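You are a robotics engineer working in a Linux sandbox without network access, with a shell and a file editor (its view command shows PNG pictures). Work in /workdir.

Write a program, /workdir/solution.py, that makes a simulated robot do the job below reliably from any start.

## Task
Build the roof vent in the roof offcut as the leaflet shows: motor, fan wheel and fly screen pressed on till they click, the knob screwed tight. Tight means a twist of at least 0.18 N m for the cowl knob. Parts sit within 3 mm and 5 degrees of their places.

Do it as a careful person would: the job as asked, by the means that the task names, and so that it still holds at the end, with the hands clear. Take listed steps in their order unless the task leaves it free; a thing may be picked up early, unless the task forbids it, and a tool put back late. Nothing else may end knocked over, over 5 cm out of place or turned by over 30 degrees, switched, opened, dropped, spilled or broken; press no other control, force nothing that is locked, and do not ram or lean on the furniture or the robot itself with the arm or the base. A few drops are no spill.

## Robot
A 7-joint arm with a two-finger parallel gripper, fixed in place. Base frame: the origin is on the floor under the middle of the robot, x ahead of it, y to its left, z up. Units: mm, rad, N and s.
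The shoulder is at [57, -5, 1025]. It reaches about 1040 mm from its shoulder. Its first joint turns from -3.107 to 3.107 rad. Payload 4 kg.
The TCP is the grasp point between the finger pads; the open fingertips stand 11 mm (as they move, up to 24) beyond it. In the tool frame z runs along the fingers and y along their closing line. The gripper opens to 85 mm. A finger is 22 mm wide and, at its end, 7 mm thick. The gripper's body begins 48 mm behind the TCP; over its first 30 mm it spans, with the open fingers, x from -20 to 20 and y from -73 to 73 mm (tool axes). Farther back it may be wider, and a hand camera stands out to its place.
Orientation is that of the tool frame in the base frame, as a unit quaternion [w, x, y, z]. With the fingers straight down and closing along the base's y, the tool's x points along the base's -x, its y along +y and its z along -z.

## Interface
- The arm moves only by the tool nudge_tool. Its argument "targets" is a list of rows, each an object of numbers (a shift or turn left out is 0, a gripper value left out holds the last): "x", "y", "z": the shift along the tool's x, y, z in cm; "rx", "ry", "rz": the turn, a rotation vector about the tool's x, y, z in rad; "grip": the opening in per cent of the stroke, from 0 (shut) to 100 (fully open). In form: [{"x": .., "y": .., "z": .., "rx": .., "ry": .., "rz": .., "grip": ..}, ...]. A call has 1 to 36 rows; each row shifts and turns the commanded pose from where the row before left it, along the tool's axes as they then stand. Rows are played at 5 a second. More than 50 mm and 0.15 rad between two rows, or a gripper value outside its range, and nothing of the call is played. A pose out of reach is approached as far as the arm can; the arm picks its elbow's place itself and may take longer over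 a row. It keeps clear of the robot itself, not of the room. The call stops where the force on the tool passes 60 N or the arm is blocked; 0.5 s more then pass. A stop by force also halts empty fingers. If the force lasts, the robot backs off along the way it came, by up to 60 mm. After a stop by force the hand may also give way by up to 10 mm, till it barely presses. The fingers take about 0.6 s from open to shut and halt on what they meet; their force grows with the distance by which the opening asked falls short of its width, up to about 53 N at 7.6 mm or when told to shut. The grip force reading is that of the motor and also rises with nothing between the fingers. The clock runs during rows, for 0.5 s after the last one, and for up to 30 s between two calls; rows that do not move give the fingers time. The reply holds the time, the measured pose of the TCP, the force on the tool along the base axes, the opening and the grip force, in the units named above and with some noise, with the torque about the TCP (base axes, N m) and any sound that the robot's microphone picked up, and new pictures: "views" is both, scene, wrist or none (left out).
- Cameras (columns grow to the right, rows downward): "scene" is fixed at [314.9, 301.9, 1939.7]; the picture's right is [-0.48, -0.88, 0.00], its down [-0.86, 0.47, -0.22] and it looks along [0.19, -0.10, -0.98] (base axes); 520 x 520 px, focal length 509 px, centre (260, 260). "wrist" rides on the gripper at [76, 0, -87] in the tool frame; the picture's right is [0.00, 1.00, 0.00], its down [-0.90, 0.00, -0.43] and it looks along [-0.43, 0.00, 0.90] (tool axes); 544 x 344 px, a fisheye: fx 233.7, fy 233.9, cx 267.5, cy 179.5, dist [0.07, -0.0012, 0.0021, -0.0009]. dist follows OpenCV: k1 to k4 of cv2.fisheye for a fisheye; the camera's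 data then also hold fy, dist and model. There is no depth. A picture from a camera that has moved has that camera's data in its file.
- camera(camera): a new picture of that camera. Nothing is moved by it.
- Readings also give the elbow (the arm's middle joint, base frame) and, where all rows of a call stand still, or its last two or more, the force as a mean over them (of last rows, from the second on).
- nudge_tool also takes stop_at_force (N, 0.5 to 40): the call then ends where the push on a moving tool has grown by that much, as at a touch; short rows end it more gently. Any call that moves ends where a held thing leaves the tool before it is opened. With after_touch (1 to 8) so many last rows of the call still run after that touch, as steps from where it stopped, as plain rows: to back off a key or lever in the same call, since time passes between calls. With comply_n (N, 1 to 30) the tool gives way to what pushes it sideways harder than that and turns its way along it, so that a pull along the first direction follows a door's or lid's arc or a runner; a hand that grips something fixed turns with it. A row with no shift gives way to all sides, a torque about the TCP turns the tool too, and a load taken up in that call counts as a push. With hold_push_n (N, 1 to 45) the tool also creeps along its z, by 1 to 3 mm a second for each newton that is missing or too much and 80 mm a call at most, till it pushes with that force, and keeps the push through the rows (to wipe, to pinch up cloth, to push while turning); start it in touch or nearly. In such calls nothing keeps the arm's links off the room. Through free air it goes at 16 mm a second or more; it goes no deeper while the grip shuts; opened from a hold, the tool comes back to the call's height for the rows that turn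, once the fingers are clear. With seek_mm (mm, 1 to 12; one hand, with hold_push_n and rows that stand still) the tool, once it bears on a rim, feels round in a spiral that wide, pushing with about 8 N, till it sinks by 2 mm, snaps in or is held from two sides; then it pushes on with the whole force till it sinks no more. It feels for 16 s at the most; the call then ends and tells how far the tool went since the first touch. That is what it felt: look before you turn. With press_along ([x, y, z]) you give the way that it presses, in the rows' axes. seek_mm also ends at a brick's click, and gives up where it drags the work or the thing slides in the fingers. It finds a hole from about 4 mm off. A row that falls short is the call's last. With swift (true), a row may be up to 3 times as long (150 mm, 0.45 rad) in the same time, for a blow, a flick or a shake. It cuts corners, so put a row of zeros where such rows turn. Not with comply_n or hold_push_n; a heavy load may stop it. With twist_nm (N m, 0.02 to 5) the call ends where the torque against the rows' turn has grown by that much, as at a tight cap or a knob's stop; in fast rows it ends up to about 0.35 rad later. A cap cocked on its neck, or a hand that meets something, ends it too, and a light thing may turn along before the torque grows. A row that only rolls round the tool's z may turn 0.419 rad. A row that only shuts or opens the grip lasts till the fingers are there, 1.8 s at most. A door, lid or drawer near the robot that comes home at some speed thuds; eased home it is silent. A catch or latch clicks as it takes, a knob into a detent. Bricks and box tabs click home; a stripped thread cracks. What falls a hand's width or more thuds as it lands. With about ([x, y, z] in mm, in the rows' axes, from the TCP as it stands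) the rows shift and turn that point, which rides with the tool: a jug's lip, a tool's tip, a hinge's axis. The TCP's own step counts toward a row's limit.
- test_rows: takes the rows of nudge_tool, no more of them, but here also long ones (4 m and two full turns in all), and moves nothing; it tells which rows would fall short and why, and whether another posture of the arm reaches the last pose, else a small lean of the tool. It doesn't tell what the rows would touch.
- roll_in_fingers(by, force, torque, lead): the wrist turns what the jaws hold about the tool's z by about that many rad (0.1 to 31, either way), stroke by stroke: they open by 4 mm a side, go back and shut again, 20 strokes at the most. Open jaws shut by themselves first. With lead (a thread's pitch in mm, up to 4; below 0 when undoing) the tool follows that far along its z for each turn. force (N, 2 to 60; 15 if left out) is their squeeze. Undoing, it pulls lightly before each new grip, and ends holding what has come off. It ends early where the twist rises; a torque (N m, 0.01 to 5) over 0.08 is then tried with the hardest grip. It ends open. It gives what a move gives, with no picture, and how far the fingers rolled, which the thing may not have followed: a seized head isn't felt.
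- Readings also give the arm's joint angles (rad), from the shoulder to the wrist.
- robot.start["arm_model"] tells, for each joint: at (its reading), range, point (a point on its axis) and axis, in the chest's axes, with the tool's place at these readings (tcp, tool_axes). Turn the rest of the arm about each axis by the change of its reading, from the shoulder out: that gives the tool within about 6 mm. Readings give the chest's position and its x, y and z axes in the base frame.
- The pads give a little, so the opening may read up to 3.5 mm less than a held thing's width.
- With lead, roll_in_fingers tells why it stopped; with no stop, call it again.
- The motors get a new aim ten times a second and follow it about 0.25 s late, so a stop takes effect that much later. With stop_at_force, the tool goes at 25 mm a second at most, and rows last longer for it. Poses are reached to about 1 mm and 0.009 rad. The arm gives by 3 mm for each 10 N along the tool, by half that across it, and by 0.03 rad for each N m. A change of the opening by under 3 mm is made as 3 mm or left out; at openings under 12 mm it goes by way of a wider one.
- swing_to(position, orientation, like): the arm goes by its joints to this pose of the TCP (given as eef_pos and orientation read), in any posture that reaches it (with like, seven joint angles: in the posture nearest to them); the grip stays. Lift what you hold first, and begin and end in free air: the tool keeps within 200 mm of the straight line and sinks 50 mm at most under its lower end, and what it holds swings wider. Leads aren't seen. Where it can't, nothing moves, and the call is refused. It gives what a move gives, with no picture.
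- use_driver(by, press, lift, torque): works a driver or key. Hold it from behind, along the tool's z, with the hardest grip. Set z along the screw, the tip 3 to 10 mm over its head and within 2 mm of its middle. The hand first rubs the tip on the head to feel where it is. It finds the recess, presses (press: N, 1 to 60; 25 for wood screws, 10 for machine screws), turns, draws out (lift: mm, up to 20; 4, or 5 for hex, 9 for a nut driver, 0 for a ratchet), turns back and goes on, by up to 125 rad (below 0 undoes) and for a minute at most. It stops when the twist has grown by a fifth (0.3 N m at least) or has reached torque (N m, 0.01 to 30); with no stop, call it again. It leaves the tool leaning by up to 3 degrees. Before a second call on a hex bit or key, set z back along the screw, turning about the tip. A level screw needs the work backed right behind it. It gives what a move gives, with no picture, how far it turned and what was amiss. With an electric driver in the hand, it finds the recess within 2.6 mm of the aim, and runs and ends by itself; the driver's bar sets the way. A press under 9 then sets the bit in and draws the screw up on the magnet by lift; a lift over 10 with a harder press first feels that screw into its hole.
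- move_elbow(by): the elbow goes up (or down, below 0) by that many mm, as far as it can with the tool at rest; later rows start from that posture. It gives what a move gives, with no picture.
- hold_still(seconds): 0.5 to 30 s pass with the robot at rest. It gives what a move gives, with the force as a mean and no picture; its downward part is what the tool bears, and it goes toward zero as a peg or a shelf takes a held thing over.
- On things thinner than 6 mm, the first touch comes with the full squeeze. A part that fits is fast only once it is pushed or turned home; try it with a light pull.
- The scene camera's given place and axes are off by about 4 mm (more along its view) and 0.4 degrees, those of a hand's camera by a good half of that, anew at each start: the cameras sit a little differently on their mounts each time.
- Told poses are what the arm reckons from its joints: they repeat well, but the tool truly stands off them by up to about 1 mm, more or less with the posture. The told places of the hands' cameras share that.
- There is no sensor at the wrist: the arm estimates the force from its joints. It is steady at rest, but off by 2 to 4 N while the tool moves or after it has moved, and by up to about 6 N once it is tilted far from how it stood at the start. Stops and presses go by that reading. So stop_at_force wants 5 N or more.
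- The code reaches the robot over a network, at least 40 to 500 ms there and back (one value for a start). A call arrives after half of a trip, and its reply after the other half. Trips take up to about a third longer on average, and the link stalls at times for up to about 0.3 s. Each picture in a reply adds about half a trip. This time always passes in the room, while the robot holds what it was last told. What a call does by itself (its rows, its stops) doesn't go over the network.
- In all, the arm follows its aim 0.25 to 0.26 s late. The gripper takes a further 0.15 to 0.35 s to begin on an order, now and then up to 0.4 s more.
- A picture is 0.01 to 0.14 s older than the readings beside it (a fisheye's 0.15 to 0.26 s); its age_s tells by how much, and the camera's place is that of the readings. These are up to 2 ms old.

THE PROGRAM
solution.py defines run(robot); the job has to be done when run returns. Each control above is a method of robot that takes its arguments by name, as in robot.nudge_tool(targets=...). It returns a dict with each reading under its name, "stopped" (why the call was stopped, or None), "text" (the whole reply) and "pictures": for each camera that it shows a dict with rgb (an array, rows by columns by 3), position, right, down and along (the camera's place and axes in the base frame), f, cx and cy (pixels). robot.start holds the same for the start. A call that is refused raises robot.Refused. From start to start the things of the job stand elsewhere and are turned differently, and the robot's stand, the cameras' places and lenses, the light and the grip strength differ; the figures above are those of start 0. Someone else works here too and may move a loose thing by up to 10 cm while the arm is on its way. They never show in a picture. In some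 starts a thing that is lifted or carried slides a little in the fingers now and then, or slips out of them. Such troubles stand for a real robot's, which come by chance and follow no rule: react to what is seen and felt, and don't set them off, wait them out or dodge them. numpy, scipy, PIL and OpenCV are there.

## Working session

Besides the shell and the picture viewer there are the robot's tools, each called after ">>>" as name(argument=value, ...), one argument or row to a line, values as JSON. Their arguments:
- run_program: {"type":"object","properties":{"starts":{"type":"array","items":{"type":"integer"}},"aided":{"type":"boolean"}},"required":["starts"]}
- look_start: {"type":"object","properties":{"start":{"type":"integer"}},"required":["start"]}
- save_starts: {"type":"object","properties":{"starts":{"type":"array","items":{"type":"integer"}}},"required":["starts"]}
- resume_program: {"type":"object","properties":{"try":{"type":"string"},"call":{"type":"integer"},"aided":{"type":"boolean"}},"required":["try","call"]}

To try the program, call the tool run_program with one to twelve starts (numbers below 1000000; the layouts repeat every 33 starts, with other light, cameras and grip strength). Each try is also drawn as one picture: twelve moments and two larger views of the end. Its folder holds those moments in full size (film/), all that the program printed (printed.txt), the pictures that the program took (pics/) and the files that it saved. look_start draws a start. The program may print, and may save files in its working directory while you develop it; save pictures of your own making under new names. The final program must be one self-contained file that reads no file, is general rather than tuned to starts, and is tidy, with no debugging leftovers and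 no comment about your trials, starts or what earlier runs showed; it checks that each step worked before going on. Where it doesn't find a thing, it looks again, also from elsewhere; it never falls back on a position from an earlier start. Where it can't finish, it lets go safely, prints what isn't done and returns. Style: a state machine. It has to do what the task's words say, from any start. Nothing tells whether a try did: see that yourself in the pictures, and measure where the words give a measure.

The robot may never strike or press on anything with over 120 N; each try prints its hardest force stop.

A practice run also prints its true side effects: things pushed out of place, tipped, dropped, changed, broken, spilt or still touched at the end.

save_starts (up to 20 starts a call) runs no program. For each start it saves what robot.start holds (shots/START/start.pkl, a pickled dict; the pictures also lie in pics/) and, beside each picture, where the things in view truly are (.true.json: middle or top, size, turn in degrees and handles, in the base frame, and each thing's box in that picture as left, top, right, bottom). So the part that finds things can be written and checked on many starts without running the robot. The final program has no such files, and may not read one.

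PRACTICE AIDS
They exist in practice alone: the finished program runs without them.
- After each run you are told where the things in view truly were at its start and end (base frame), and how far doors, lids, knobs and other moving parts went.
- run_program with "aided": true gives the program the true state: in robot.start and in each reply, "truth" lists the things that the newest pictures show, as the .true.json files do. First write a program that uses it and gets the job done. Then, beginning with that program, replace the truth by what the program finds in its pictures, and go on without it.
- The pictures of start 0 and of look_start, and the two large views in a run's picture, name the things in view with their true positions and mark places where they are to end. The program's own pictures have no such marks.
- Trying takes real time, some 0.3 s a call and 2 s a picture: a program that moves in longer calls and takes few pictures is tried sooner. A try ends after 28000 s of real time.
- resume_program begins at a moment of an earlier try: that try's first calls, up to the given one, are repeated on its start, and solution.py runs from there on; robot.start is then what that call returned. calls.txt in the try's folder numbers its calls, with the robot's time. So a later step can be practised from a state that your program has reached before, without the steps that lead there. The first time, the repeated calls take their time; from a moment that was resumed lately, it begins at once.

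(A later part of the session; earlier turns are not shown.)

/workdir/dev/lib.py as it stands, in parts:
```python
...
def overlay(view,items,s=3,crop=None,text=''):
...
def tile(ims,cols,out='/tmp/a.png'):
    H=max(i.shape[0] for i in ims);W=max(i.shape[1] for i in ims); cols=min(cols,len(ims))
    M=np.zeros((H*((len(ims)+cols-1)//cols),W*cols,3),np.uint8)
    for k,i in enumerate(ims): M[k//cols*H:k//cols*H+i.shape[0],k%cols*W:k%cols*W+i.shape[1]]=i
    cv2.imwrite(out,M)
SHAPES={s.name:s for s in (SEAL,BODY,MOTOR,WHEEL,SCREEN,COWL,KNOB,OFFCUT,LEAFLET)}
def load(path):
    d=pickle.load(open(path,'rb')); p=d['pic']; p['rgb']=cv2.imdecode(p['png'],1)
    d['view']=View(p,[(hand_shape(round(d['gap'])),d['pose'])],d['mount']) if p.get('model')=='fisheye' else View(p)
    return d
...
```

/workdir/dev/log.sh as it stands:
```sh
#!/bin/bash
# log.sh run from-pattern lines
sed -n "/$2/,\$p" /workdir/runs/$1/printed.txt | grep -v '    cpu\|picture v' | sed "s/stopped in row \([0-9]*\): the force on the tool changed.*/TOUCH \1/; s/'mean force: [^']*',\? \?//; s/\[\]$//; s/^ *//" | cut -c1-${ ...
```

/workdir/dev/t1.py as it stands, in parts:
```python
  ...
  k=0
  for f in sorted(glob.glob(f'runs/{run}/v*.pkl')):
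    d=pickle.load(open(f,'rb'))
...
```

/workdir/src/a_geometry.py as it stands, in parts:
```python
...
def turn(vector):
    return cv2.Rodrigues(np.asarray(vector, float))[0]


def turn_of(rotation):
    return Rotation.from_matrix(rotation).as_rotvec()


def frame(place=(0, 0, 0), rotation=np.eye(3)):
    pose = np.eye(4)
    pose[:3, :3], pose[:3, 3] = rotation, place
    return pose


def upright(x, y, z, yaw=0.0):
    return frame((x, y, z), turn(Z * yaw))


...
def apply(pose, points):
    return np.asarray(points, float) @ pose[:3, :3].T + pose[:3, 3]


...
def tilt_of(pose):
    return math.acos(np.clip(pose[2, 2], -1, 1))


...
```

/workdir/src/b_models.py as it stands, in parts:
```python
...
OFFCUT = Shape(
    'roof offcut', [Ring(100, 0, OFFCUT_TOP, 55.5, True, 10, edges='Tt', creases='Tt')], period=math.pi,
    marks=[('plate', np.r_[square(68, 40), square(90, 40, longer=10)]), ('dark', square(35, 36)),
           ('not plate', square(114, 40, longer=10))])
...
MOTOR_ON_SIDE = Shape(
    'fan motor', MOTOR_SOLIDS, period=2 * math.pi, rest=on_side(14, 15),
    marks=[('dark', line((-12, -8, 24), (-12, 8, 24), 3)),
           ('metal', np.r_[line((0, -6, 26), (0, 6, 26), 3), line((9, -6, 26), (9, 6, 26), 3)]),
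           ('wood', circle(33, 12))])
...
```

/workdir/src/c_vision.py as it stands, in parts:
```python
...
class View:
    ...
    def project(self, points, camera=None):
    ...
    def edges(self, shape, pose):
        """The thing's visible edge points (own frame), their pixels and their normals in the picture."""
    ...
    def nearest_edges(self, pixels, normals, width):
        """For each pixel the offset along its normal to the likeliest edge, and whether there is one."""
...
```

```bash
cd /workdir; dev/log.sh 021_start15 '== grasp square seal' 70 180
```

```text
== grasp square seal t64 call 29
[30] t65 nudge 2  p[508.7, 485.1, 875.7] F[0.1, 0.3, 0.9] gap 36.0 q[0.8, 1.0, -0.1, 0.8, 0.1, 1.4, 0.0]  
[31] t66 nudge 2  p[508.7, 485.1, 875.7] F[0.1, 0.2, 0.9] gap 36.0 q[0.8, 1.0, -0.1, 0.8, 0.1, 1.4, 0.0]  
[32] t67 nudge 1 g0  p[508.7, 485.1, 875.7] F[0.1, 0.2, 0.9] gap 13.2 q[0.8, 1.0, -0.1, 0.8, 0.1, 1.4, 0.0]  
[33] t68 nudge 4  p[508.3, 484.9, 895.1] F[0.6, 1.0, 1.7] gap 13.2 q[0.8, 1.0, -0.1, 0.8, 0.1, 1.4, 0.0]  
fit square seal sup 0.76/63 c[556.8 445.7 873.1] yaw 51.6 tilt 0.0 | true [557.0, 445.0, 874.0] yaw -39.0 tilt 0 err [-0.2  0.7 -0.9]
fit square seal sup 1.00/63 c[556.8 446.  874.1] yaw 51.5 tilt 0.4 | true [557.0, 445.0, 874.0] yaw -39.0 tilt 0 err [-0.2  1.   0.1]
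fit square seal sup 1.00/62 c[556.8 446.1 874.4] yaw 51.5 tilt 0.2 | true [557.0, 445.0, 874.0] yaw -39.0 tilt 0 err [-0.2  1.1  0.4]
== carry square seal t68 call 34
[35] t73 nudge 18  p[651.2, 151.2, 925.3] F[-0.2, -1.3, 1.7] gap 12.8 q[0.1, 0.8, -0.3, 1.0, 0.2, 1.3, 1.2]  
== align square seal t73 call 35
fit square seal sup 0.81/64 c[713.  150.9 903.9] yaw 89.9 tilt 0.1 | true [713.0, 150.0, 903.0] yaw 0.0 tilt 1 err [0.  0.9 0.9]
fit square seal sup 0.83/64 c[713.  150.8 903. ] yaw 90.0 tilt 0.7 | true [713.0, 150.0, 903.0] yaw 0.0 tilt 1 err [-0.   0.8 -0. ]
fit square seal sup 0.81/64 c[713.  150.8 903. ] yaw 90.0 tilt 0.7 | true [713.0, 150.0, 903.0] yaw 0.0 tilt 1 err [-0.   0.8 -0. ]
fit roof offcut sup 0.71/52 c[716.3 151.5 870. ] yaw 0.1 tilt 0.0 | true [715.0, 150.0, 870.0] yaw -90.0 tilt 0 err [ 1.3  1.5 -0. ]
[37] t75 nudge 3  p[654.4, 151.9, 921.1] F[0.0, 0.3, 1.9] gap 12.8 q[0.1, 0.9, -0.3, 1.0, 0.2, 1.3, 1.2]  
fit square seal sup 0.78/63 c[716.5 151.6 899.7] yaw 89.9 tilt 0.1 | true [716.0, 151.0, 899.0] yaw 0.0 tilt 1 err [0.5 0.6 0.7]
fit square seal sup 0.86/64 c[716.2 151.5 898.4] yaw 89.9 tilt 1.4 | true [716.0, 151.0, 899.0] yaw 0.0 tilt 1 err [ 0.2  0.5 -0.6]
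fit square seal sup 0.86/64 c[716.2 151.5 898.5] yaw 89.9 tilt 1.4 | true [716.0, 151.0, 899.0] yaw 0.0 tilt 1 err [ 0.2  0.5 -0.5]
fit roof offcut sup 0.76/45 c[717.5 151.7 870. ] yaw 0.0 tilt 0.0 | true [715.0, 150.0, 870.0] yaw -90.0 tilt 0 err [ 2.5  1.7 -0. ]
[39] t76 nudge 2  p[655.6, 151.8, 917.4] F[-1.0, -2.5, 1.5] gap 12.8 q[0.1, 0.9, -0.3, 1.0, 0.2, 1.3, 1.2]  
[40] t78 nudge 2  p[655.7, 151.8, 918.7] F[-1.6, -0.6, 0.2] gap 12.8 q[0.1, 0.9, -0.3, 1.0, 0.2, 1.3, 1.2]  
[41] t78 nudge 2  p[655.5, 151.6, 917.4] F[-2.0, -0.6, 0.6] gap 12.8 q[0.1, 0.9, -0.3, 1.0, 0.2, 1.3, 1.2]  
== set_down square seal t78 call 41
[42] t80 nudge 5 {'stop_at_force': 6} p[655.6, 151.6, 915.7] F[-2.4, -0.3, 1.2] gap 12.8 q[0.1, 0.9, -0.3, 1.0, 0.2, 1.3, 1.2] TOUCH 5
[43] t81 nudge 1 g25  p[655.6, 151.6, 915.6] F[-2.3, 0.0, 1.1] gap 24.8 q[0.1, 0.9, -0.3, 1.0, 0.2, 1.3, 1.2]  
[44] t82 nudge 2  p[654.9, 152.3, 929.7] F[0.1, -2.8, 0.9] gap 24.8 q[0.1, 0.8, -0.3, 1.0, 0.2, 1.4, 1.2]  
== inspect square seal t82 call 44
[45] t83 nudge 1 g60  p[655.0, 152.3, 929.7] F[0.2, -2.7, 0.9] gap 60.0 q[0.1, 0.8, -0.3, 1.0, 0.2, 1.4, 1.2]  
[46] t87 nudge 15  p[717.5, 151.7, 956.3] F[0.3, -2.4, 1.0] gap 60.0 q[0.2, 1.0, -0.0, 0.5, 0.0, 1.7, -0.0]  
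fit square seal sup 0.81/89 c[717.3 151.5 893.7] yaw 89.5 tilt 0.0 | true [718.0, 151.0, 894.0] yaw 0.0 tilt 0 err [-0.7  0.5 -0.3]
fit square seal sup 0.94/87 c[717.8 151.3 895.2] yaw 90.1 tilt 0.1 | true [718.0, 151.0, 894.0] yaw 0.0 tilt 0 err [-0.2  0.3  1.2]
fit roof offcut sup 0.72/43 c[715.3 151.7 870. ] yaw 0.0 tilt 0.0 | true [715.0, 150.0, 870.0] yaw -90.0 tilt 0 err [ 0.3  1.7 -0. ]
square seal: it is not in its place
== approach square seal t87 call 47
[48] t88 nudge 1 g36  p[717.5, 151.8, 956.7] F[0.3, -2.5, 1.1] gap 36.0 q[0.2, 1.0, -0.0, 0.5, 0.0, 1.7, -0.0]  
[49] t90 nudge 4  p[718.2, 151.0, 977.9] F[-0.2, -1.6, 0.4] gap 36.0 q[0.2, 1.0, -0.0, 0.4, 0.0, 1.7, 0.0]  
fit square seal sup 0.95/91 c[717.7 151.7 895.2] yaw 90.1 tilt 0.1 | true [718.0, 151.0, 894.0] yaw 0.0 tilt 0 err [-0.3  0.7  1.2]
plan pick [715.  89. 918.] lean 0.15 span 647 q[ 0.1  0.8  0.   1.   0.   1.2 -0.2]
plan put [712.  89. 917.] lean 0.15 span 644 q[ 0.1  0.8  0.   1.   0.   1.1 -0.2]
== reach square seal t90 call 50
[51] t93 nudge 7  p[713.9, 89.8, 933.4] F[-0.6, 0.1, 1.2] gap 36.0 q[0.2, 0.8, 0.0, 1.0, 0.0, 1.2, -0.1]  
fit square seal sup 0.96/77 c[717.6 151.4 895.2] yaw 90.0 tilt 0.1 | true [718.0, 151.0, 894.0] yaw 0.0 tilt 0 err [-0.4  0.4  1.2]
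[53] t94 nudge 2  p[714.6, 89.1, 930.2] F[-1.1, 0.3, 1.2] gap 36.0 q[0.1, 0.8, 0.0, 1.0, 0.0, 1.2, -0.1]  
[54] t95 nudge 3 {'stop_at_force': 9} p[715.0, 89.1, 918.9] F[-1.3, 0.8, 0.7] gap 36.0 q[0.2, 0.8, 0.0, 1.0, 0.0, 1.2, -0.1]  
fit square seal sup 0.97/74 c[717.4 151.9 895.2] yaw 89.9 tilt 0.1 | true [718.0, 151.0, 894.0] yaw 0.0 tilt 0 err [-0.6  0.9  1.2]
== grasp square seal t95 call 55
[56] t96 nudge 2  p[714.4, 89.7, 919.4] F[-0.8, 0.8, 0.4] gap 36.0 q[0.2, 0.8, 0.0, 1.0, 0.0, 1.2, -0.2]  
[57] t97 nudge 2  p[713.7, 89.0, 917.7] F[-0.1, 1.9, 1.5] gap 36.0 q[0.1, 0.8, 0.0, 1.0, 0.0, 1.2, -0.1]  
[58] t98 nudge 1 g0  p[713.7, 88.9, 917.7] F[0.0, 1.8, 1.6] gap 12.8 q[0.1, 0.8, 0.0, 1.0, 0.0, 1.2, -0.1]  
[59] t100 nudge 4  p[714.1, 89.4, 937.6] F[0.7, 1.7, 1.7] gap 12.8 q[0.1, 0.8, 0.0, 1.0, 0.0, 1.2, -0.1]  
fit square seal sup 0.95/62 c[717.6 151.9 915.1] yaw 89.9 tilt 0.1 | true [718.0, 151.0, 914.0] yaw 0.0 tilt 0 err [-0.4  0.9  1.1]
== carry square seal t100 call 60
[61] t101 nudge 4  p[711.9, 89.2, 926.3] F[0.5, -0.2, 0.4] gap 12.8 q[0.1, 0.8, 0.0, 1.0, 0.0, 1.2, -0.1]  
== align square seal t101 call 61
fit square seal sup 0.90/63 c[715.7 151.5 903.8] yaw 89.9 tilt 0.1 | true [716.0, 150.0, 903.0] yaw 0.0 tilt 0 err [-0.3  1.5  0.8]
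fit roof offcut sup 0.79/47 c[715.1 152.8 870. ] yaw 0.1 tilt 0.0 | true [715.0, 150.0, 870.0] yaw -90.0 tilt 0 err [ 0.1  2.8 -0. ]
[63] t103 nudge 3  p[711.3, 90.4, 921.6] F[-1.3, -0.3, 0.0] gap 12.8 q[0.1, 0.8, 0.0, 1.0, 0.0, 1.1, -0.1]  
fit square seal sup 0.89/63 c[714.8 152.7 899.3] yaw 90.2 tilt 0.3 | true [715.0, 152.0, 898.0] yaw 0.0 tilt 0 err [-0.2  0.7  1.3]
fit roof offcut sup 0.83/47 c[714.9 152.8 870. ] yaw 0.0 tilt 0.0 | true [715.0, 150.0, 870.0] yaw -90.0 tilt 0 err [-0.1  2.8 -0. ]
[65] t104 nudge 2  p[711.6, 90.4, 919.7] F[-0.5, 1.6, 0.7] gap 12.8 q[0.2, 0.8, 0.0, 1.0, 0.0, 1.2, -0.1]  
[66] t105 nudge 2  p[711.3, 90.2, 918.4] F[-0.3, 1.7, 0.2] gap 12.8 q[0.1, 0.8, 0.0, 1.0, 0.0, 1.2, -0.1]  
[67] t106 nudge 2  p[711.4, 90.7, 919.6] F[0.4, 0.2, 0.4] gap 12.8 q[0.2, 0.8, 0.0, 1.0, 0.0, 1.2, -0.2]  
== set_down square seal t106 call 67
[68] t107 nudge 6 {'stop_at_force': 6} p[711.3, 90.5, 917.5] F[-0.7, -0.3, -0.4] gap 12.8 q[0.2, 0.8, 0.0, 1.0, 0.0, 1.2, -0.2] TOUCH 5
[69] t108 nudge 1 g25  p[711.4, 90.5, 917.4] F[-0.3, -0.2, -0.6] gap 24.8 q[0.2, 0.8, 0.0, 1.0, 0.0, 1.2, -0.2]  
[70] t110 nudge 2  p[711.0, 90.3, 931.8] F[-0.1, -0.2, 1.5] gap 24.8 q[0.2, 0.8, 0.0, 1.0, 0.0, 1.2, -0.2]  
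== inspect square seal t110 call 70
[71] t111 nudge 1 g60  p[711.0, 90.3, 931.8] F[-1.3, -0.3, 1.9] gap 60.0 q[0.2, 0.8, 0.0, 1.0, 0.0, 1.2, -0.1]  
[72] t112 nudge 6  p[715.5, 153.4, 956.2] F[-0.6, -0.3, 2.6] gap 60.0 q[0.2, 1.0, -0.0, 0.5, 0.0, 1.6, -0.0]  
```

```bash
cd /workdir; for d in runs/021_* runs/015_*; do echo $d $(awk '/^== /{st=$2 $4} /changed by as much/{match($0,/p\[[^]]*\]/); n=split(substr($0,RSTART+2,RLENGTH-3),a,", "); if (st ~ /calib|press/) printf "%s:%s ", st, a[3]}' $d/printed.txt); done
cat > dev/show.py <<'EOF'
"""show.py cols scale run:n[:part,part] ... : overlays of believed poses"""
exec(open('/workdir/dev/lib.py').read())
ims=[]
for a in sys.argv[3:]:
    run,n,*r=a.split(':'); d=load(f'/workdir/runs/{run}/v{int(n):03d}.pkl'); v=d['view']
    names=[k for k in d['things'] if r and any(x in k for x in r[0].split(','))]
    items=[(MOTOR_ON_SIDE if k=='fan motor' and tilt_of(d['things'][k])>1 else SHAPES[k],d['pose']@d['held'] if k==d['part'] and d['held'] is not None else d['things'][k]) for k in names]
    ims.append(overlay(v,items,float(sys.argv[2]),text=f"{a} {d['state']} {d['part']}"))
tile(ims,int(sys.argv[1]))
EOF
grep -n "picture\|^==" runs/021_start15/printed.txt | sed -n 12,40p | tr '\n' ' ' | tr -s ' '; python3 dev/show.py 2 1.5 021_start15:7:offcut 021_start15:13:offcut 021_start15:15:offcut 021_start45:58:knob
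```

```text
runs/021_start14 calibratecall:914.0 pressmotor:942.3 presswheel:966.2 pressscreen:979.7
runs/021_start15 calibratecall:913.8 pressmotor:942.2 presswheel:965.8 pressscreen:979.6
runs/021_start2 calibratecall:915.5 pressmotor:944.2 presswheel:967.8 pressscreen:981.1
runs/021_start26 calibratecall:913.2 pressmotor:941.9 presswheel:965.6 pressscreen:978.8
runs/021_start45 calibratecall:914.0 pressmotor:942.8 presswheel:966.8 pressscreen:979.6
runs/021_start50 calibratecall:916.7 pressmotor:945.4 presswheel:969.2 pressscreen:982.5
runs/015_start0 calibratecall:913.4 pressmotor:941.4 presswheel:965.5 pressscreen:978.7
runs/015_start2 calibratecall:915.6
runs/015_start3 calibratecall:913.9 pressmotor:942.4 presswheel:966.1 pressscreen:980.1
46: [24] picture v007 wrist 51:== reach square seal t59 call 24 53: [26] picture v008 wrist 57: [29] picture v009 wrist 60:== grasp square seal t64 call 29 65: [34] picture v010 wrist 70:== carry square seal t68 call 34 73:== align square seal t73 call 35 74: [36] picture v011 wrist 80: [38] picture v012 wrist 89:== set_down square seal t78 call 41 94:== inspect square seal t82 call 44 97: [47] picture v013 wrist 103:== approach square seal t87 call 47 106: [50] picture v014 wrist 111:== reach square seal t90 call 50 113: [52] picture v015 wrist 117: [55] picture v016 wrist 120:== grasp square seal t95 call 55 125: [60] picture v017 wrist 128:== carry square seal t100 call 60 131:== align square seal t101 call 61 132: [62] picture v018 wrist 136: [64] picture v019 wrist 143:== set_down square seal t106 call 67 148:== inspect square seal t110 call 70 151: [73] picture v020 wrist 157:== approach square seal t112 call 73 160: [76] picture v021 wrist 
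```

View /tmp/a.png

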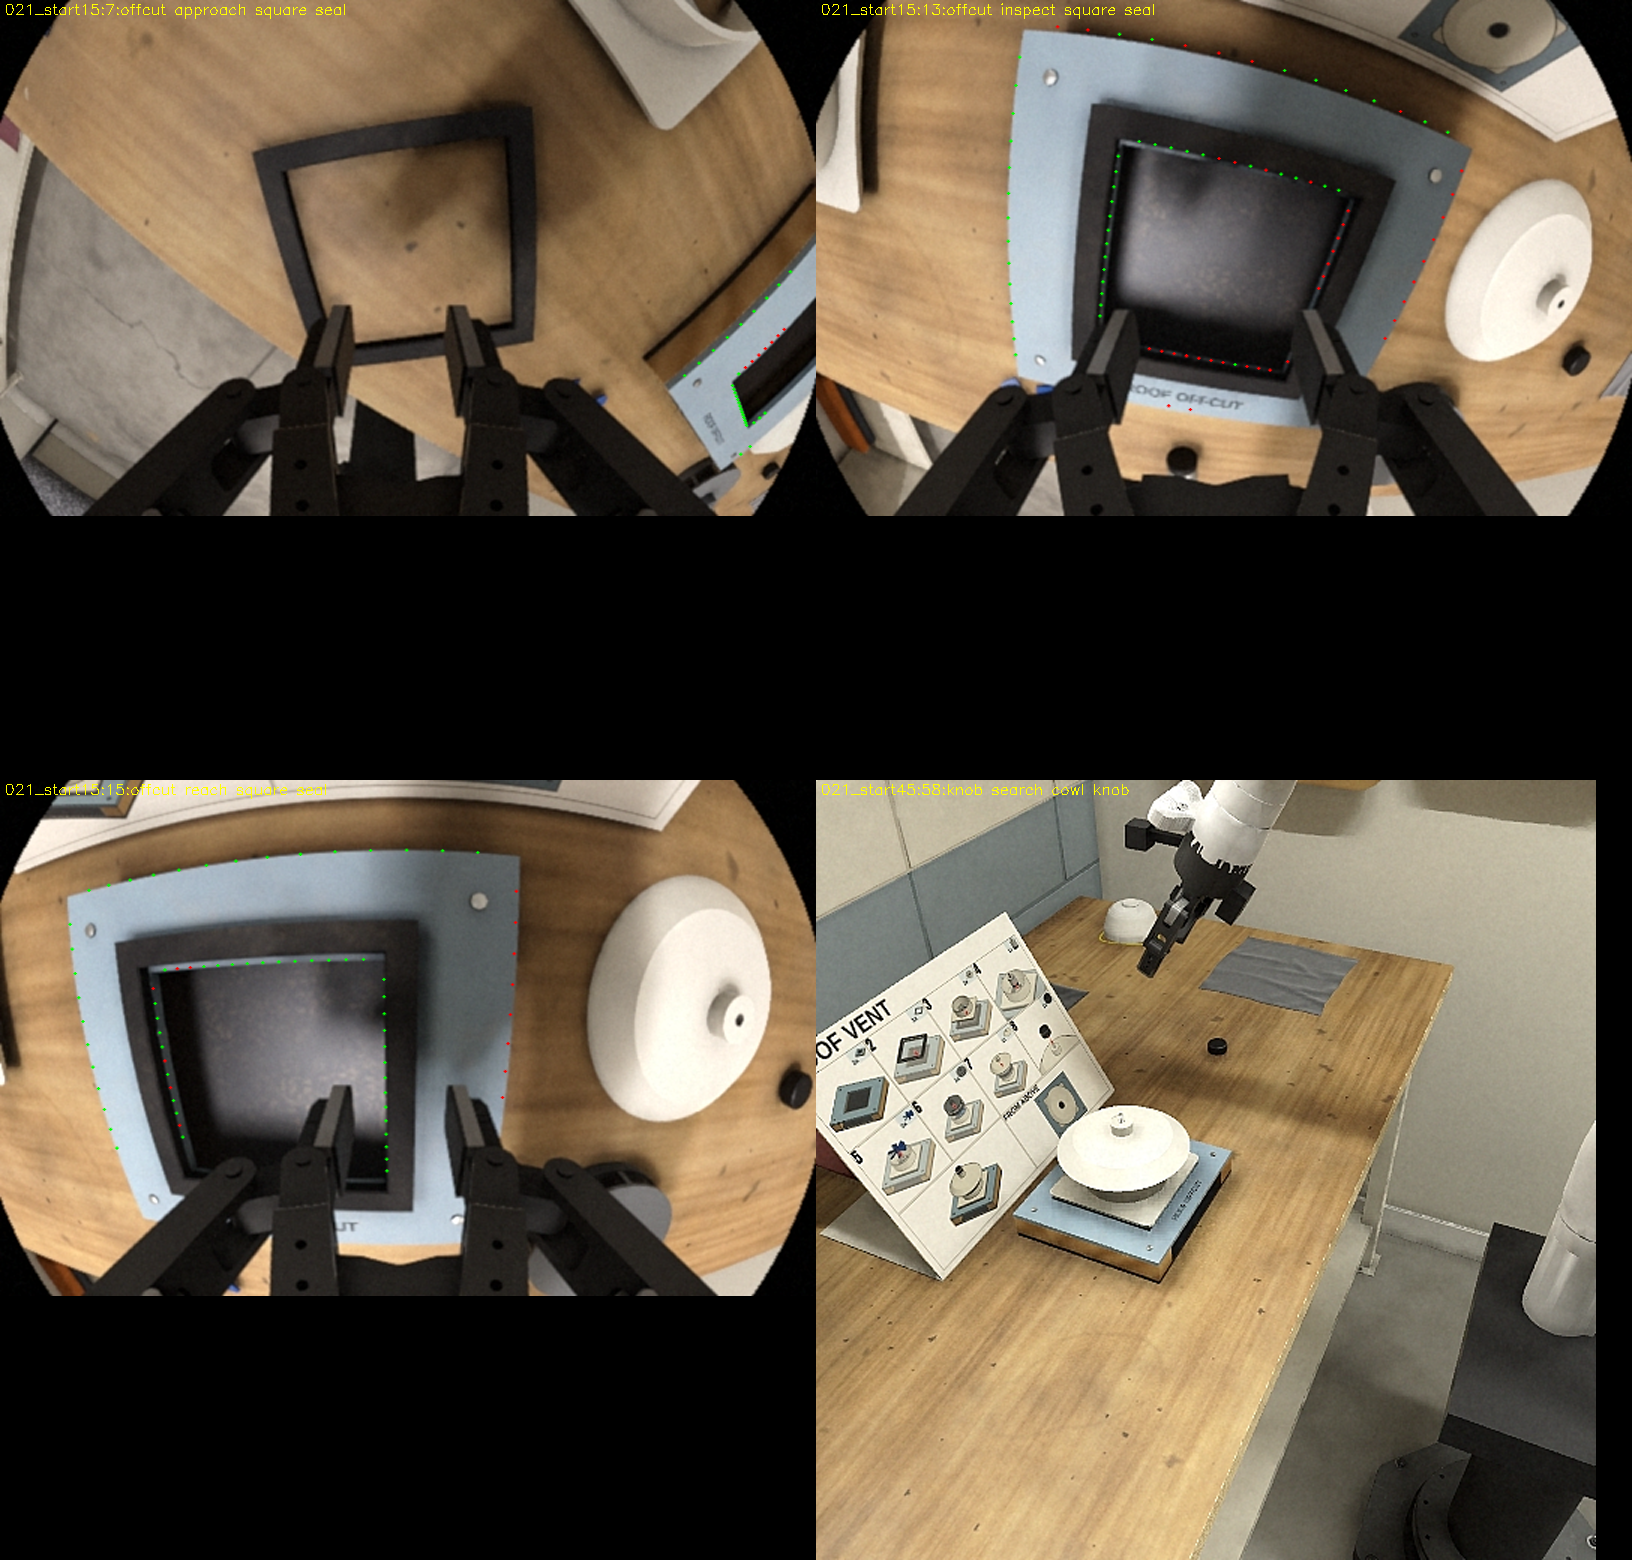

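```bash
cd /workdir; python3 - <<'EOF'
import json,glob,collections
S=collections.defaultdict(collections.Counter)
for f in glob.glob('shots/*/pics/*.true.json'):
    t=json.load(open(f)); t=t['things'] if isinstance(t,dict) else t
    for x in t:
        if any(k in x['name'] for k in ('offcut','seal','body','motor','wheel','screen','cowl','leaflet')): S[x['name']][tuple(x.get('size',()))]+=1
for k,v in S.items(): print(k,v.most_common(5))
EOF
dev/log.sh 021_start15 '== calibrate' 20 150 | grep "fit\|mount"; python3 dev/show.py 2 1.5 021_start15:3:offcut 021_start15:4:offcut 021_start15:5:offcut 021_start15:6:offcut 021_start15:11:offcut 021_start15:12:offcut
```

```text
square seal [((138.0, 138.0, 8.0), 106)]
vent body [((144.0, 144.0, 52.0), 106)]
vent cowl [((164.0, 164.0, 41.0), 106)]
fan motor [((28.0, 28.0, 42.0), 106)]
fan wheel [((92.0, 86.0, 22.0), 106)]
fly screen [((116.0, 116.0, 72.0), 106)]
cowl knob [((32.0, 32.0, 19.0), 106)]
roof offcut [((220.0, 200.0, 40.0), 54)]
vent leaflet [((420.0, 193.0, 265.0), 6)]
fit roof offcut sup 0.96/108 c[716.8 153.3 867.1] yaw -0.0 tilt 0.0 | true [715.0, 150.0, 870.0] yaw -90.0 tilt 0 err [ 1.8  3.3 -2.9]
fit roof offcut sup 0.94/417 c[714.7 151.3 869. ] yaw 0.0 tilt 0.0 | true [715.0, 150.0, 870.0] yaw -90.0 tilt 0 err [-0.3  1.3 -1. ]
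fit roof offcut sup 0.94/417 c[714.6 151.3 870. ] yaw 0.0 tilt 0.0 | true [715.0, 150.0, 870.0] yaw -90.0 tilt 0 err [-0.4  1.3 -0. ]
mount [ 0.37  0.18 -4.85] [-1.56  4.92  0.81] level 849.9596331541335
```

View /tmp/a.png

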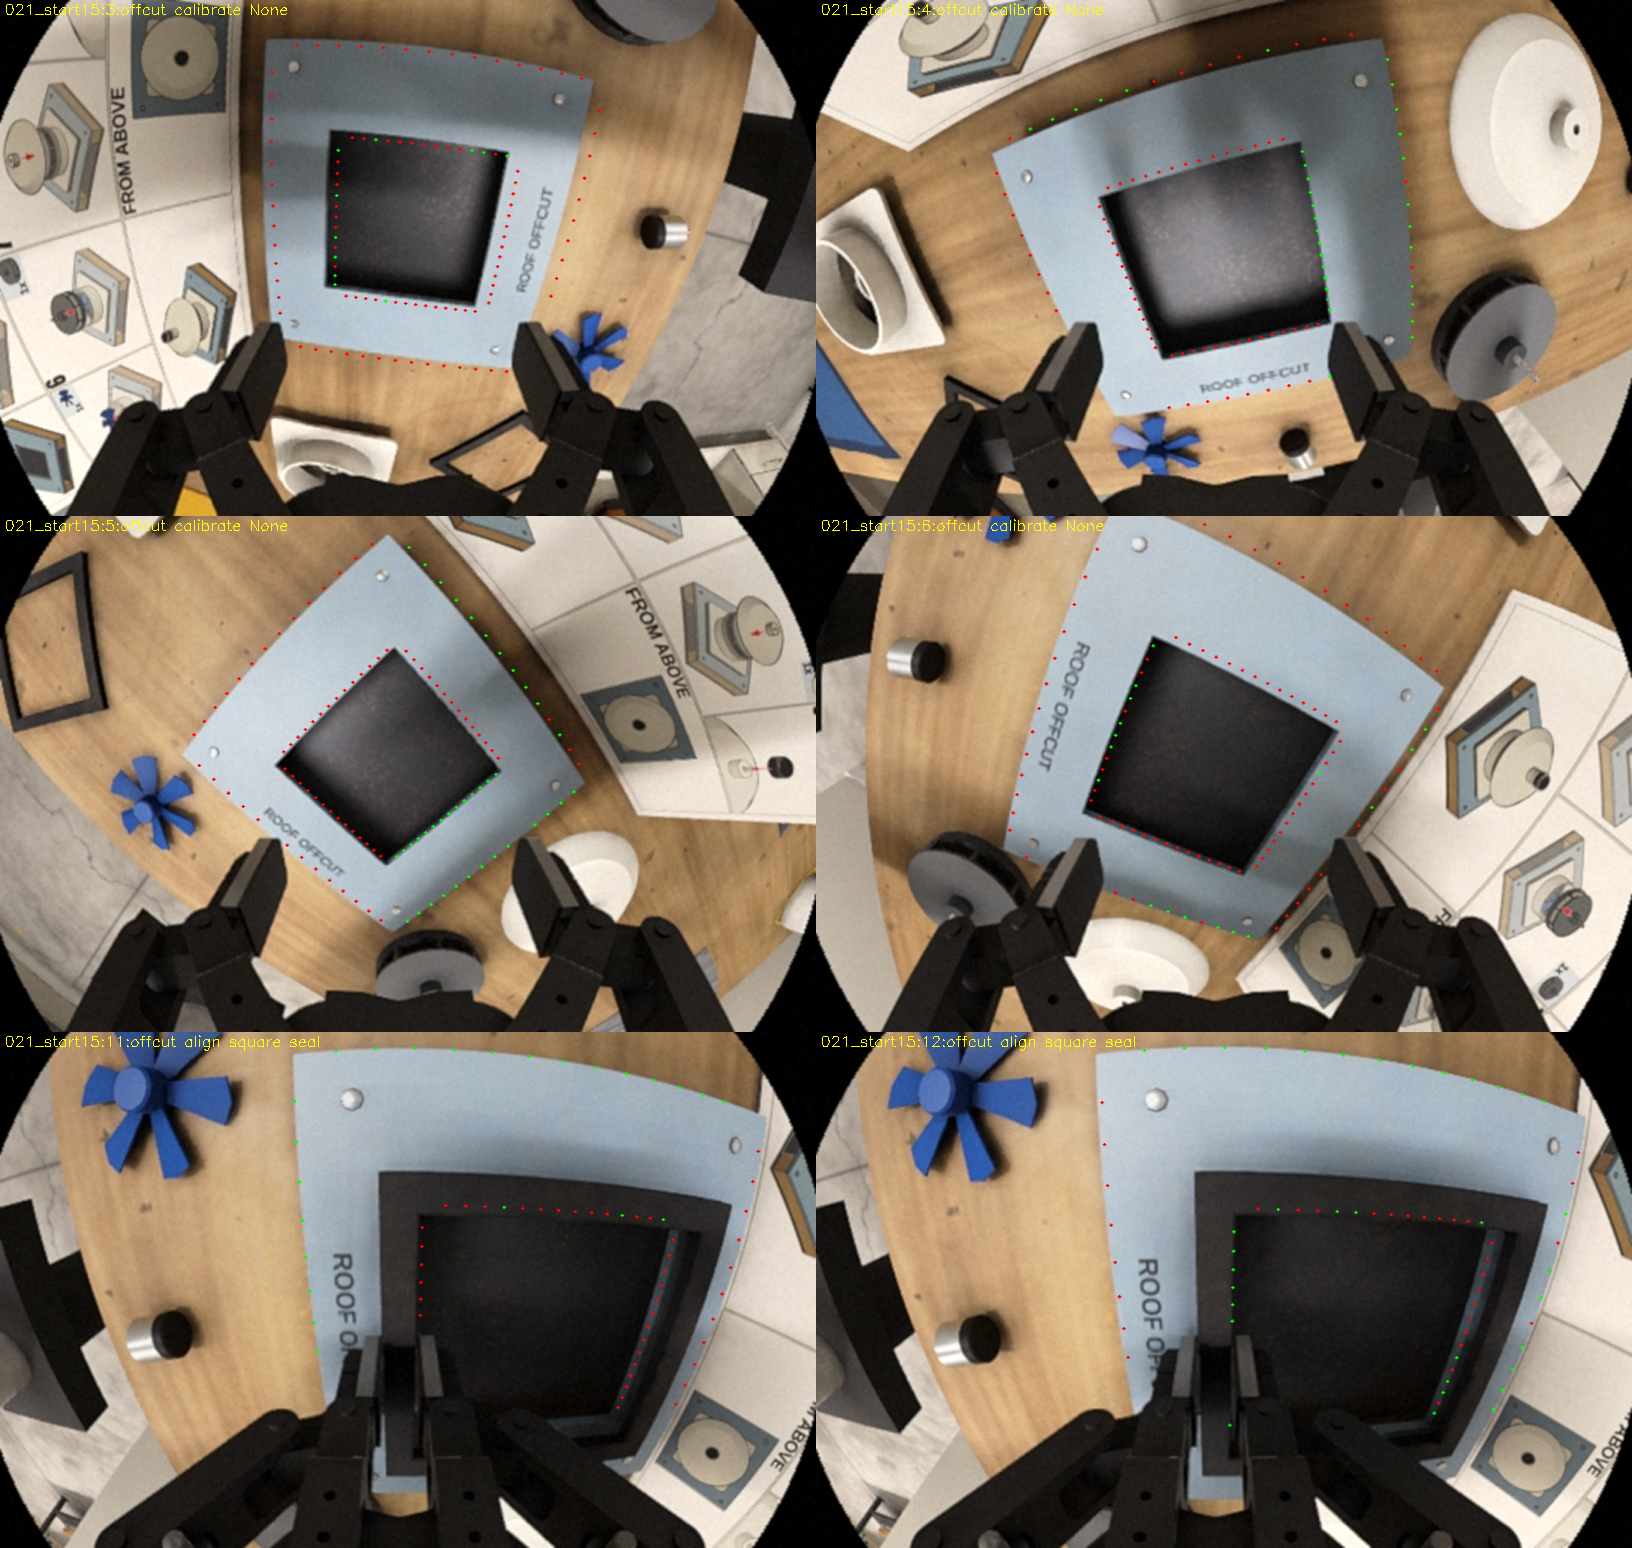

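```bash
cd /workdir; cat > dev/t3.py <<'EOF'
exec(open('/workdir/dev/lib.py').read())
run='021_start15'
ims=[]
for n in (13,11):
    d=load(f'runs/{run}/v{n:03d}.pkl'); v=d['view']
    print({k:x for k,x in v.picture.items() if k not in('rgb','png')}, d['pose'][:3,3], d['gap'])
    T=upright(714.6,151.3,850)
    print(d['things']['roof offcut'][:3,3])
    ims.append(overlay(v,[(OFFCUT,T)],3))
tile(ims,1)
EOF
python3 dev/t3.py
```

```text
{'position': array([ 790.8,  169.6, 1043.5]), 'right': array([ 0.23, -0.97,  0.01]), 'down': array([-0.88, -0.2 ,  0.43]), 'along': array([-0.42, -0.11, -0.9 ]), 'f': 233.7, 'cx': 267.5, 'cy': 179.5, 'fy': 233.9, 'dist': array([ 0.07, -0.  ,  0.  , -0.  ]), 'model': 'fisheye', 'age_s': 0.215} [717.5 151.7 956.3] 60.0
[717.51 151.68 849.96]
{'position': array([ 651.4,  227.2, 1011.9]), 'right': array([ 1.  , -0.  , -0.01]), 'down': array([ 0.  , -0.9 ,  0.43]), 'along': array([-0.01, -0.43, -0.9 ]), 'f': 233.7, 'cx': 267.5, 'cy': 179.5, 'fy': 233.9, 'dist': array([ 0.07, -0.  ,  0.  , -0.  ]), 'model': 'fisheye', 'age_s': 0.224} [651.2 151.2 925.3] 12.8
[714.64 151.32 849.96]
```

View /tmp/a.png

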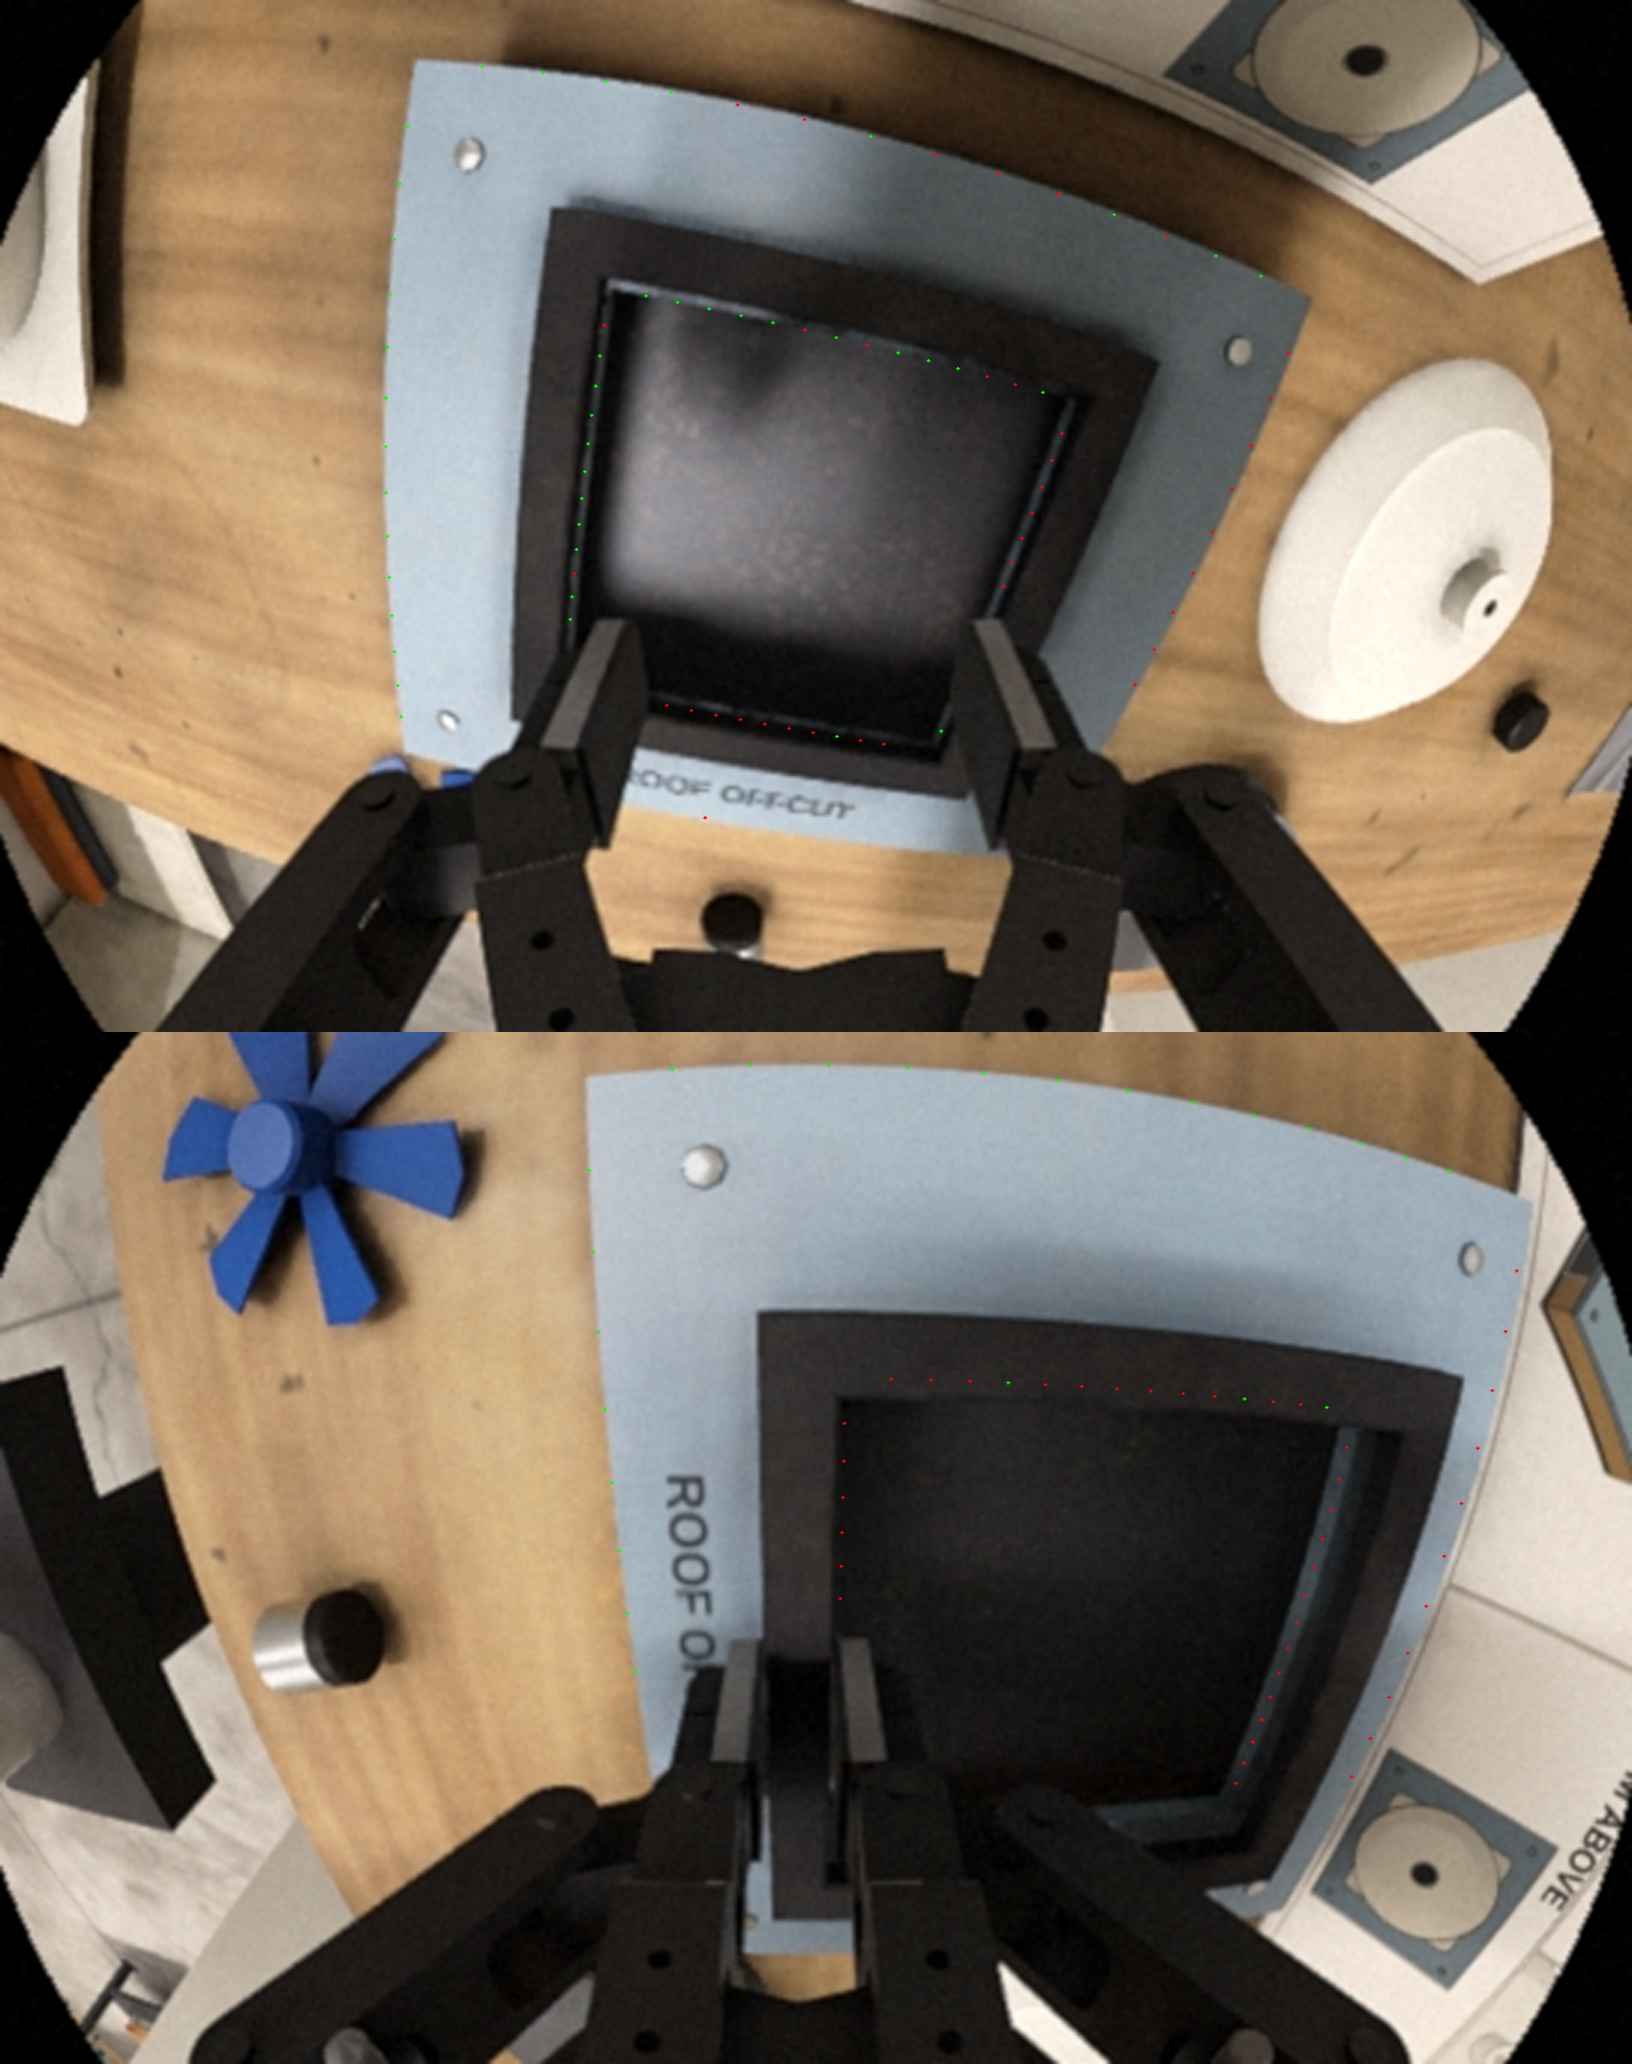

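```bash
cd /workdir; cat > dev/t4.py <<'EOF'
exec(open('/workdir/dev/lib.py').read())
from scipy.optimize import least_squares
for run in sys.argv[1:]:
    ds=[]
    for f in sorted(glob.glob(f'runs/{run}/v*.pkl'))[:14]:
        d=pickle.load(open(f,'rb'))
        if d['state']=='calibrate': ds.append(load(f))
        last=d
        if len(ds)==4 and d['state']!='calibrate': break
    T0=last['things']['roof offcut']; M0=last['mount']
    lens0=dict(ds[0]['view'].picture)
    for mode in ('mount','mount+view','lens','lens+view'):
        sc=np.r_[10,10,.1,.05, [4]*3,[.01]*3, np.array([.02,.005,4,4,.02])*('lens' in mode), np.tile([.4,.4,.4,.001,.001,.001],4)*('view' in mode)]
        fr=np.flatnonzero(sc)
        def setup(x):
            p=np.zeros(len(sc)); p[fr]=x*sc[fr]
            for k,d in enumerate(ds):
                v=d['view']; q=p[15+6*k:21+6*k]
                v.camera=v.told@M0@frame(p[4:7],turn(p[7:10]))@frame(q[:3],turn(q[3:]))
                v.picture.update(f=lens0['f']*(1+p[10]),fy=lens0['fy']*(1+p[10]+p[11]),cx=lens0['cx']+p[12],cy=lens0['cy']+p[13],dist=np.array(lens0['dist'])+[p[14],0,0,0])
            return T0@upright(*p[:4]),p
        x=np.zeros(len(fr))
        for w in (4,3,2,2):
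            T,p=setup(x); obs=[]
            for d in ds:
                v=d['view']; pts,px,n=v.edges(OFFCUT,T); o,ok=v.nearest_edges(px,n,w); obs.append((pts[ok],(px+n*o[:,None])[ok],n[ok]))
            def res(x):
                T,p=setup(x)
                return np.r_[np.concatenate([((d['view'].project(apply(T,a))-b)*c).sum(1) for d,(a,b,c) in zip(ds,obs)])/0.3,x]
            s=least_squares(res,x,loss='cauchy',f_scale=1.5,max_nfev=15); x=s.x
        T,p=setup(x); r=s.fun[:-len(fr)]*.3; M=M0@frame(p[4:7],turn(p[7:10]))
        print(run,mode,'med %.3f rms %.3f'%(np.median(abs(r)),np.sqrt((r*r).mean())),T[:3,3],'mount',M[:3,3],turn_of(M[:3,:3])*1000,'lens',p[10:15]*[100,100,1,1,100])
EOF
python3 dev/t4.py 021_start15 021_start14 021_start2 021_start50 021_start45
```

```text
021_start15 mount med 0.254 rms 0.453 [714.68 151.18 850.01] mount [-1.14  0.36 -4.89] [ -0.82  12.87 -13.93] lens [0. 0. 0. 0. 0.]
021_start15 mount+view med 0.095 rms 0.200 [715.06 150.98 849.96] mount [-0.9   0.27 -4.84] [  0.33  12.76 -14.75] lens [0. 0. 0. 0. 0.]
021_start15 lens med 0.180 rms 0.330 [714.7  151.32 850.04] mount [ -0.82   1.47 -11.03] [-21.36   0.45  -3.82] lens [ 2.73 -0.15 -2.47  5.95  0.08]
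021_start15 lens+view med 0.083 rms 0.180 [715.11 150.84 849.96] mount [-1.57  0.06 -8.54] [ -8.94  10.59 -18.94] lens [ 1.78  0.1  -1.31  1.96 -0.24]
021_start14 mount med 0.160 rms 0.247 [714.56 100.9  850.19] mount [-0.08  2.04 -4.89] [ 1.31  3.23 -5.09] lens [0. 0. 0. 0. 0.]
021_start14 mount+view med 0.101 rms 0.199 [714.72 100.78 850.16] mount [-0.03  2.4  -4.84] [ 3.08  3.32 -5.46] lens [0. 0. 0. 0. 0.]
021_start14 lens med 0.151 rms 0.240 [714.57 100.91 850.19] mount [ 0.04  2.1  -6.16] [ 1.28  2.97 -4.91] lens [0.53 0.02 0.06 0.03 0.08]
021_start14 lens+view med 0.089 rms 0.190 [714.74 100.76 850.16] mount [-0.42  3.49 -5.7 ] [-0.98  1.14 -6.67] lens [ 0.27 -0.15 -0.97  2.01  0.52]
021_start2 mount med 0.188 rms 0.324 [666.14 149.69 851.66] mount [-0.02 -1.15 -3.05] [-4.23  0.12 -0.64] lens [0. 0. 0. 0. 0.]
021_start2 mount+view med 0.179 rms 0.301 [665.99 149.71 851.66] mount [ 0.05 -1.21 -3.01] [-4.47 -0.33  0.5 ] lens [0. 0. 0. 0. 0.]
021_start2 lens med 0.138 rms 0.281 [666.14 149.68 851.66] mount [ 0.05 -0.38 -3.88] [-2.08 -5.03  2.37] lens [ 0.15 -0.16 -1.12  0.3   1.16]
021_start2 lens+view med 0.105 rms 0.250 [666.03 149.57 851.66] mount [-0.59  1.94 -4.18] [-11.38  -4.32  -1.18] lens [ 0.15 -0.45 -1.72  4.71  1.72]
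021_start50 mount med 0.152 rms 0.395 [566.35 299.71 852.86] mount [-0.47  0.39  4.64] [ -0.59   9.09 -23.71] lens [0. 0. 0. 0. 0.]
021_start50 mount+view med 0.096 rms 0.388 [566.01 299.38 852.87] mount [0.46 0.88 4.86] [ 0.45  1.62 -0.83] lens [0. 0. 0. 0. 0.]
021_start50 lens med 0.149 rms 0.405 [566.35 299.71 852.86] mount [0.64 0.1  3.57] [ -1.88   7.72 -11.48] lens [ 0.51  0.17  1.21 -0.04 -0.36]
021_start50 lens+view med 0.091 rms 0.371 [566.03 299.4  852.87] mount [0.09 1.54 4.97] [-3.56 -1.31 -2.05] lens [-0.12 -0.07 -1.19  1.68  0.21]
021_start45 mount med 0.119 rms 0.212 [614.92 149.33 850.16] mount [-2.97  1.07  1.  ] [ -2.5   19.22 -36.34] lens [0. 0. 0. 0. 0.]
021_start45 mount+view med 0.092 rms 0.185 [614.88 149.37 850.16] mount [-0.18  1.14  0.98] [-2.35  2.62  0.08] lens [0. 0. 0. 0. 0.]
021_start45 lens med 0.104 rms 0.209 [614.92 149.33 850.16] mount [-3.01  0.88  1.58] [ -2.55  15.81 -35.09] lens [-0.17 -0.   -0.83 -0.2  -0.3 ]
021_start45 lens+view med 0.079 rms 0.181 [614.86 149.34 850.16] mount [-0.55  1.62  1.67] [-5.09 -0.76 -1.41] lens [-0.27 -0.11 -1.23  1.12 -0.06]
```

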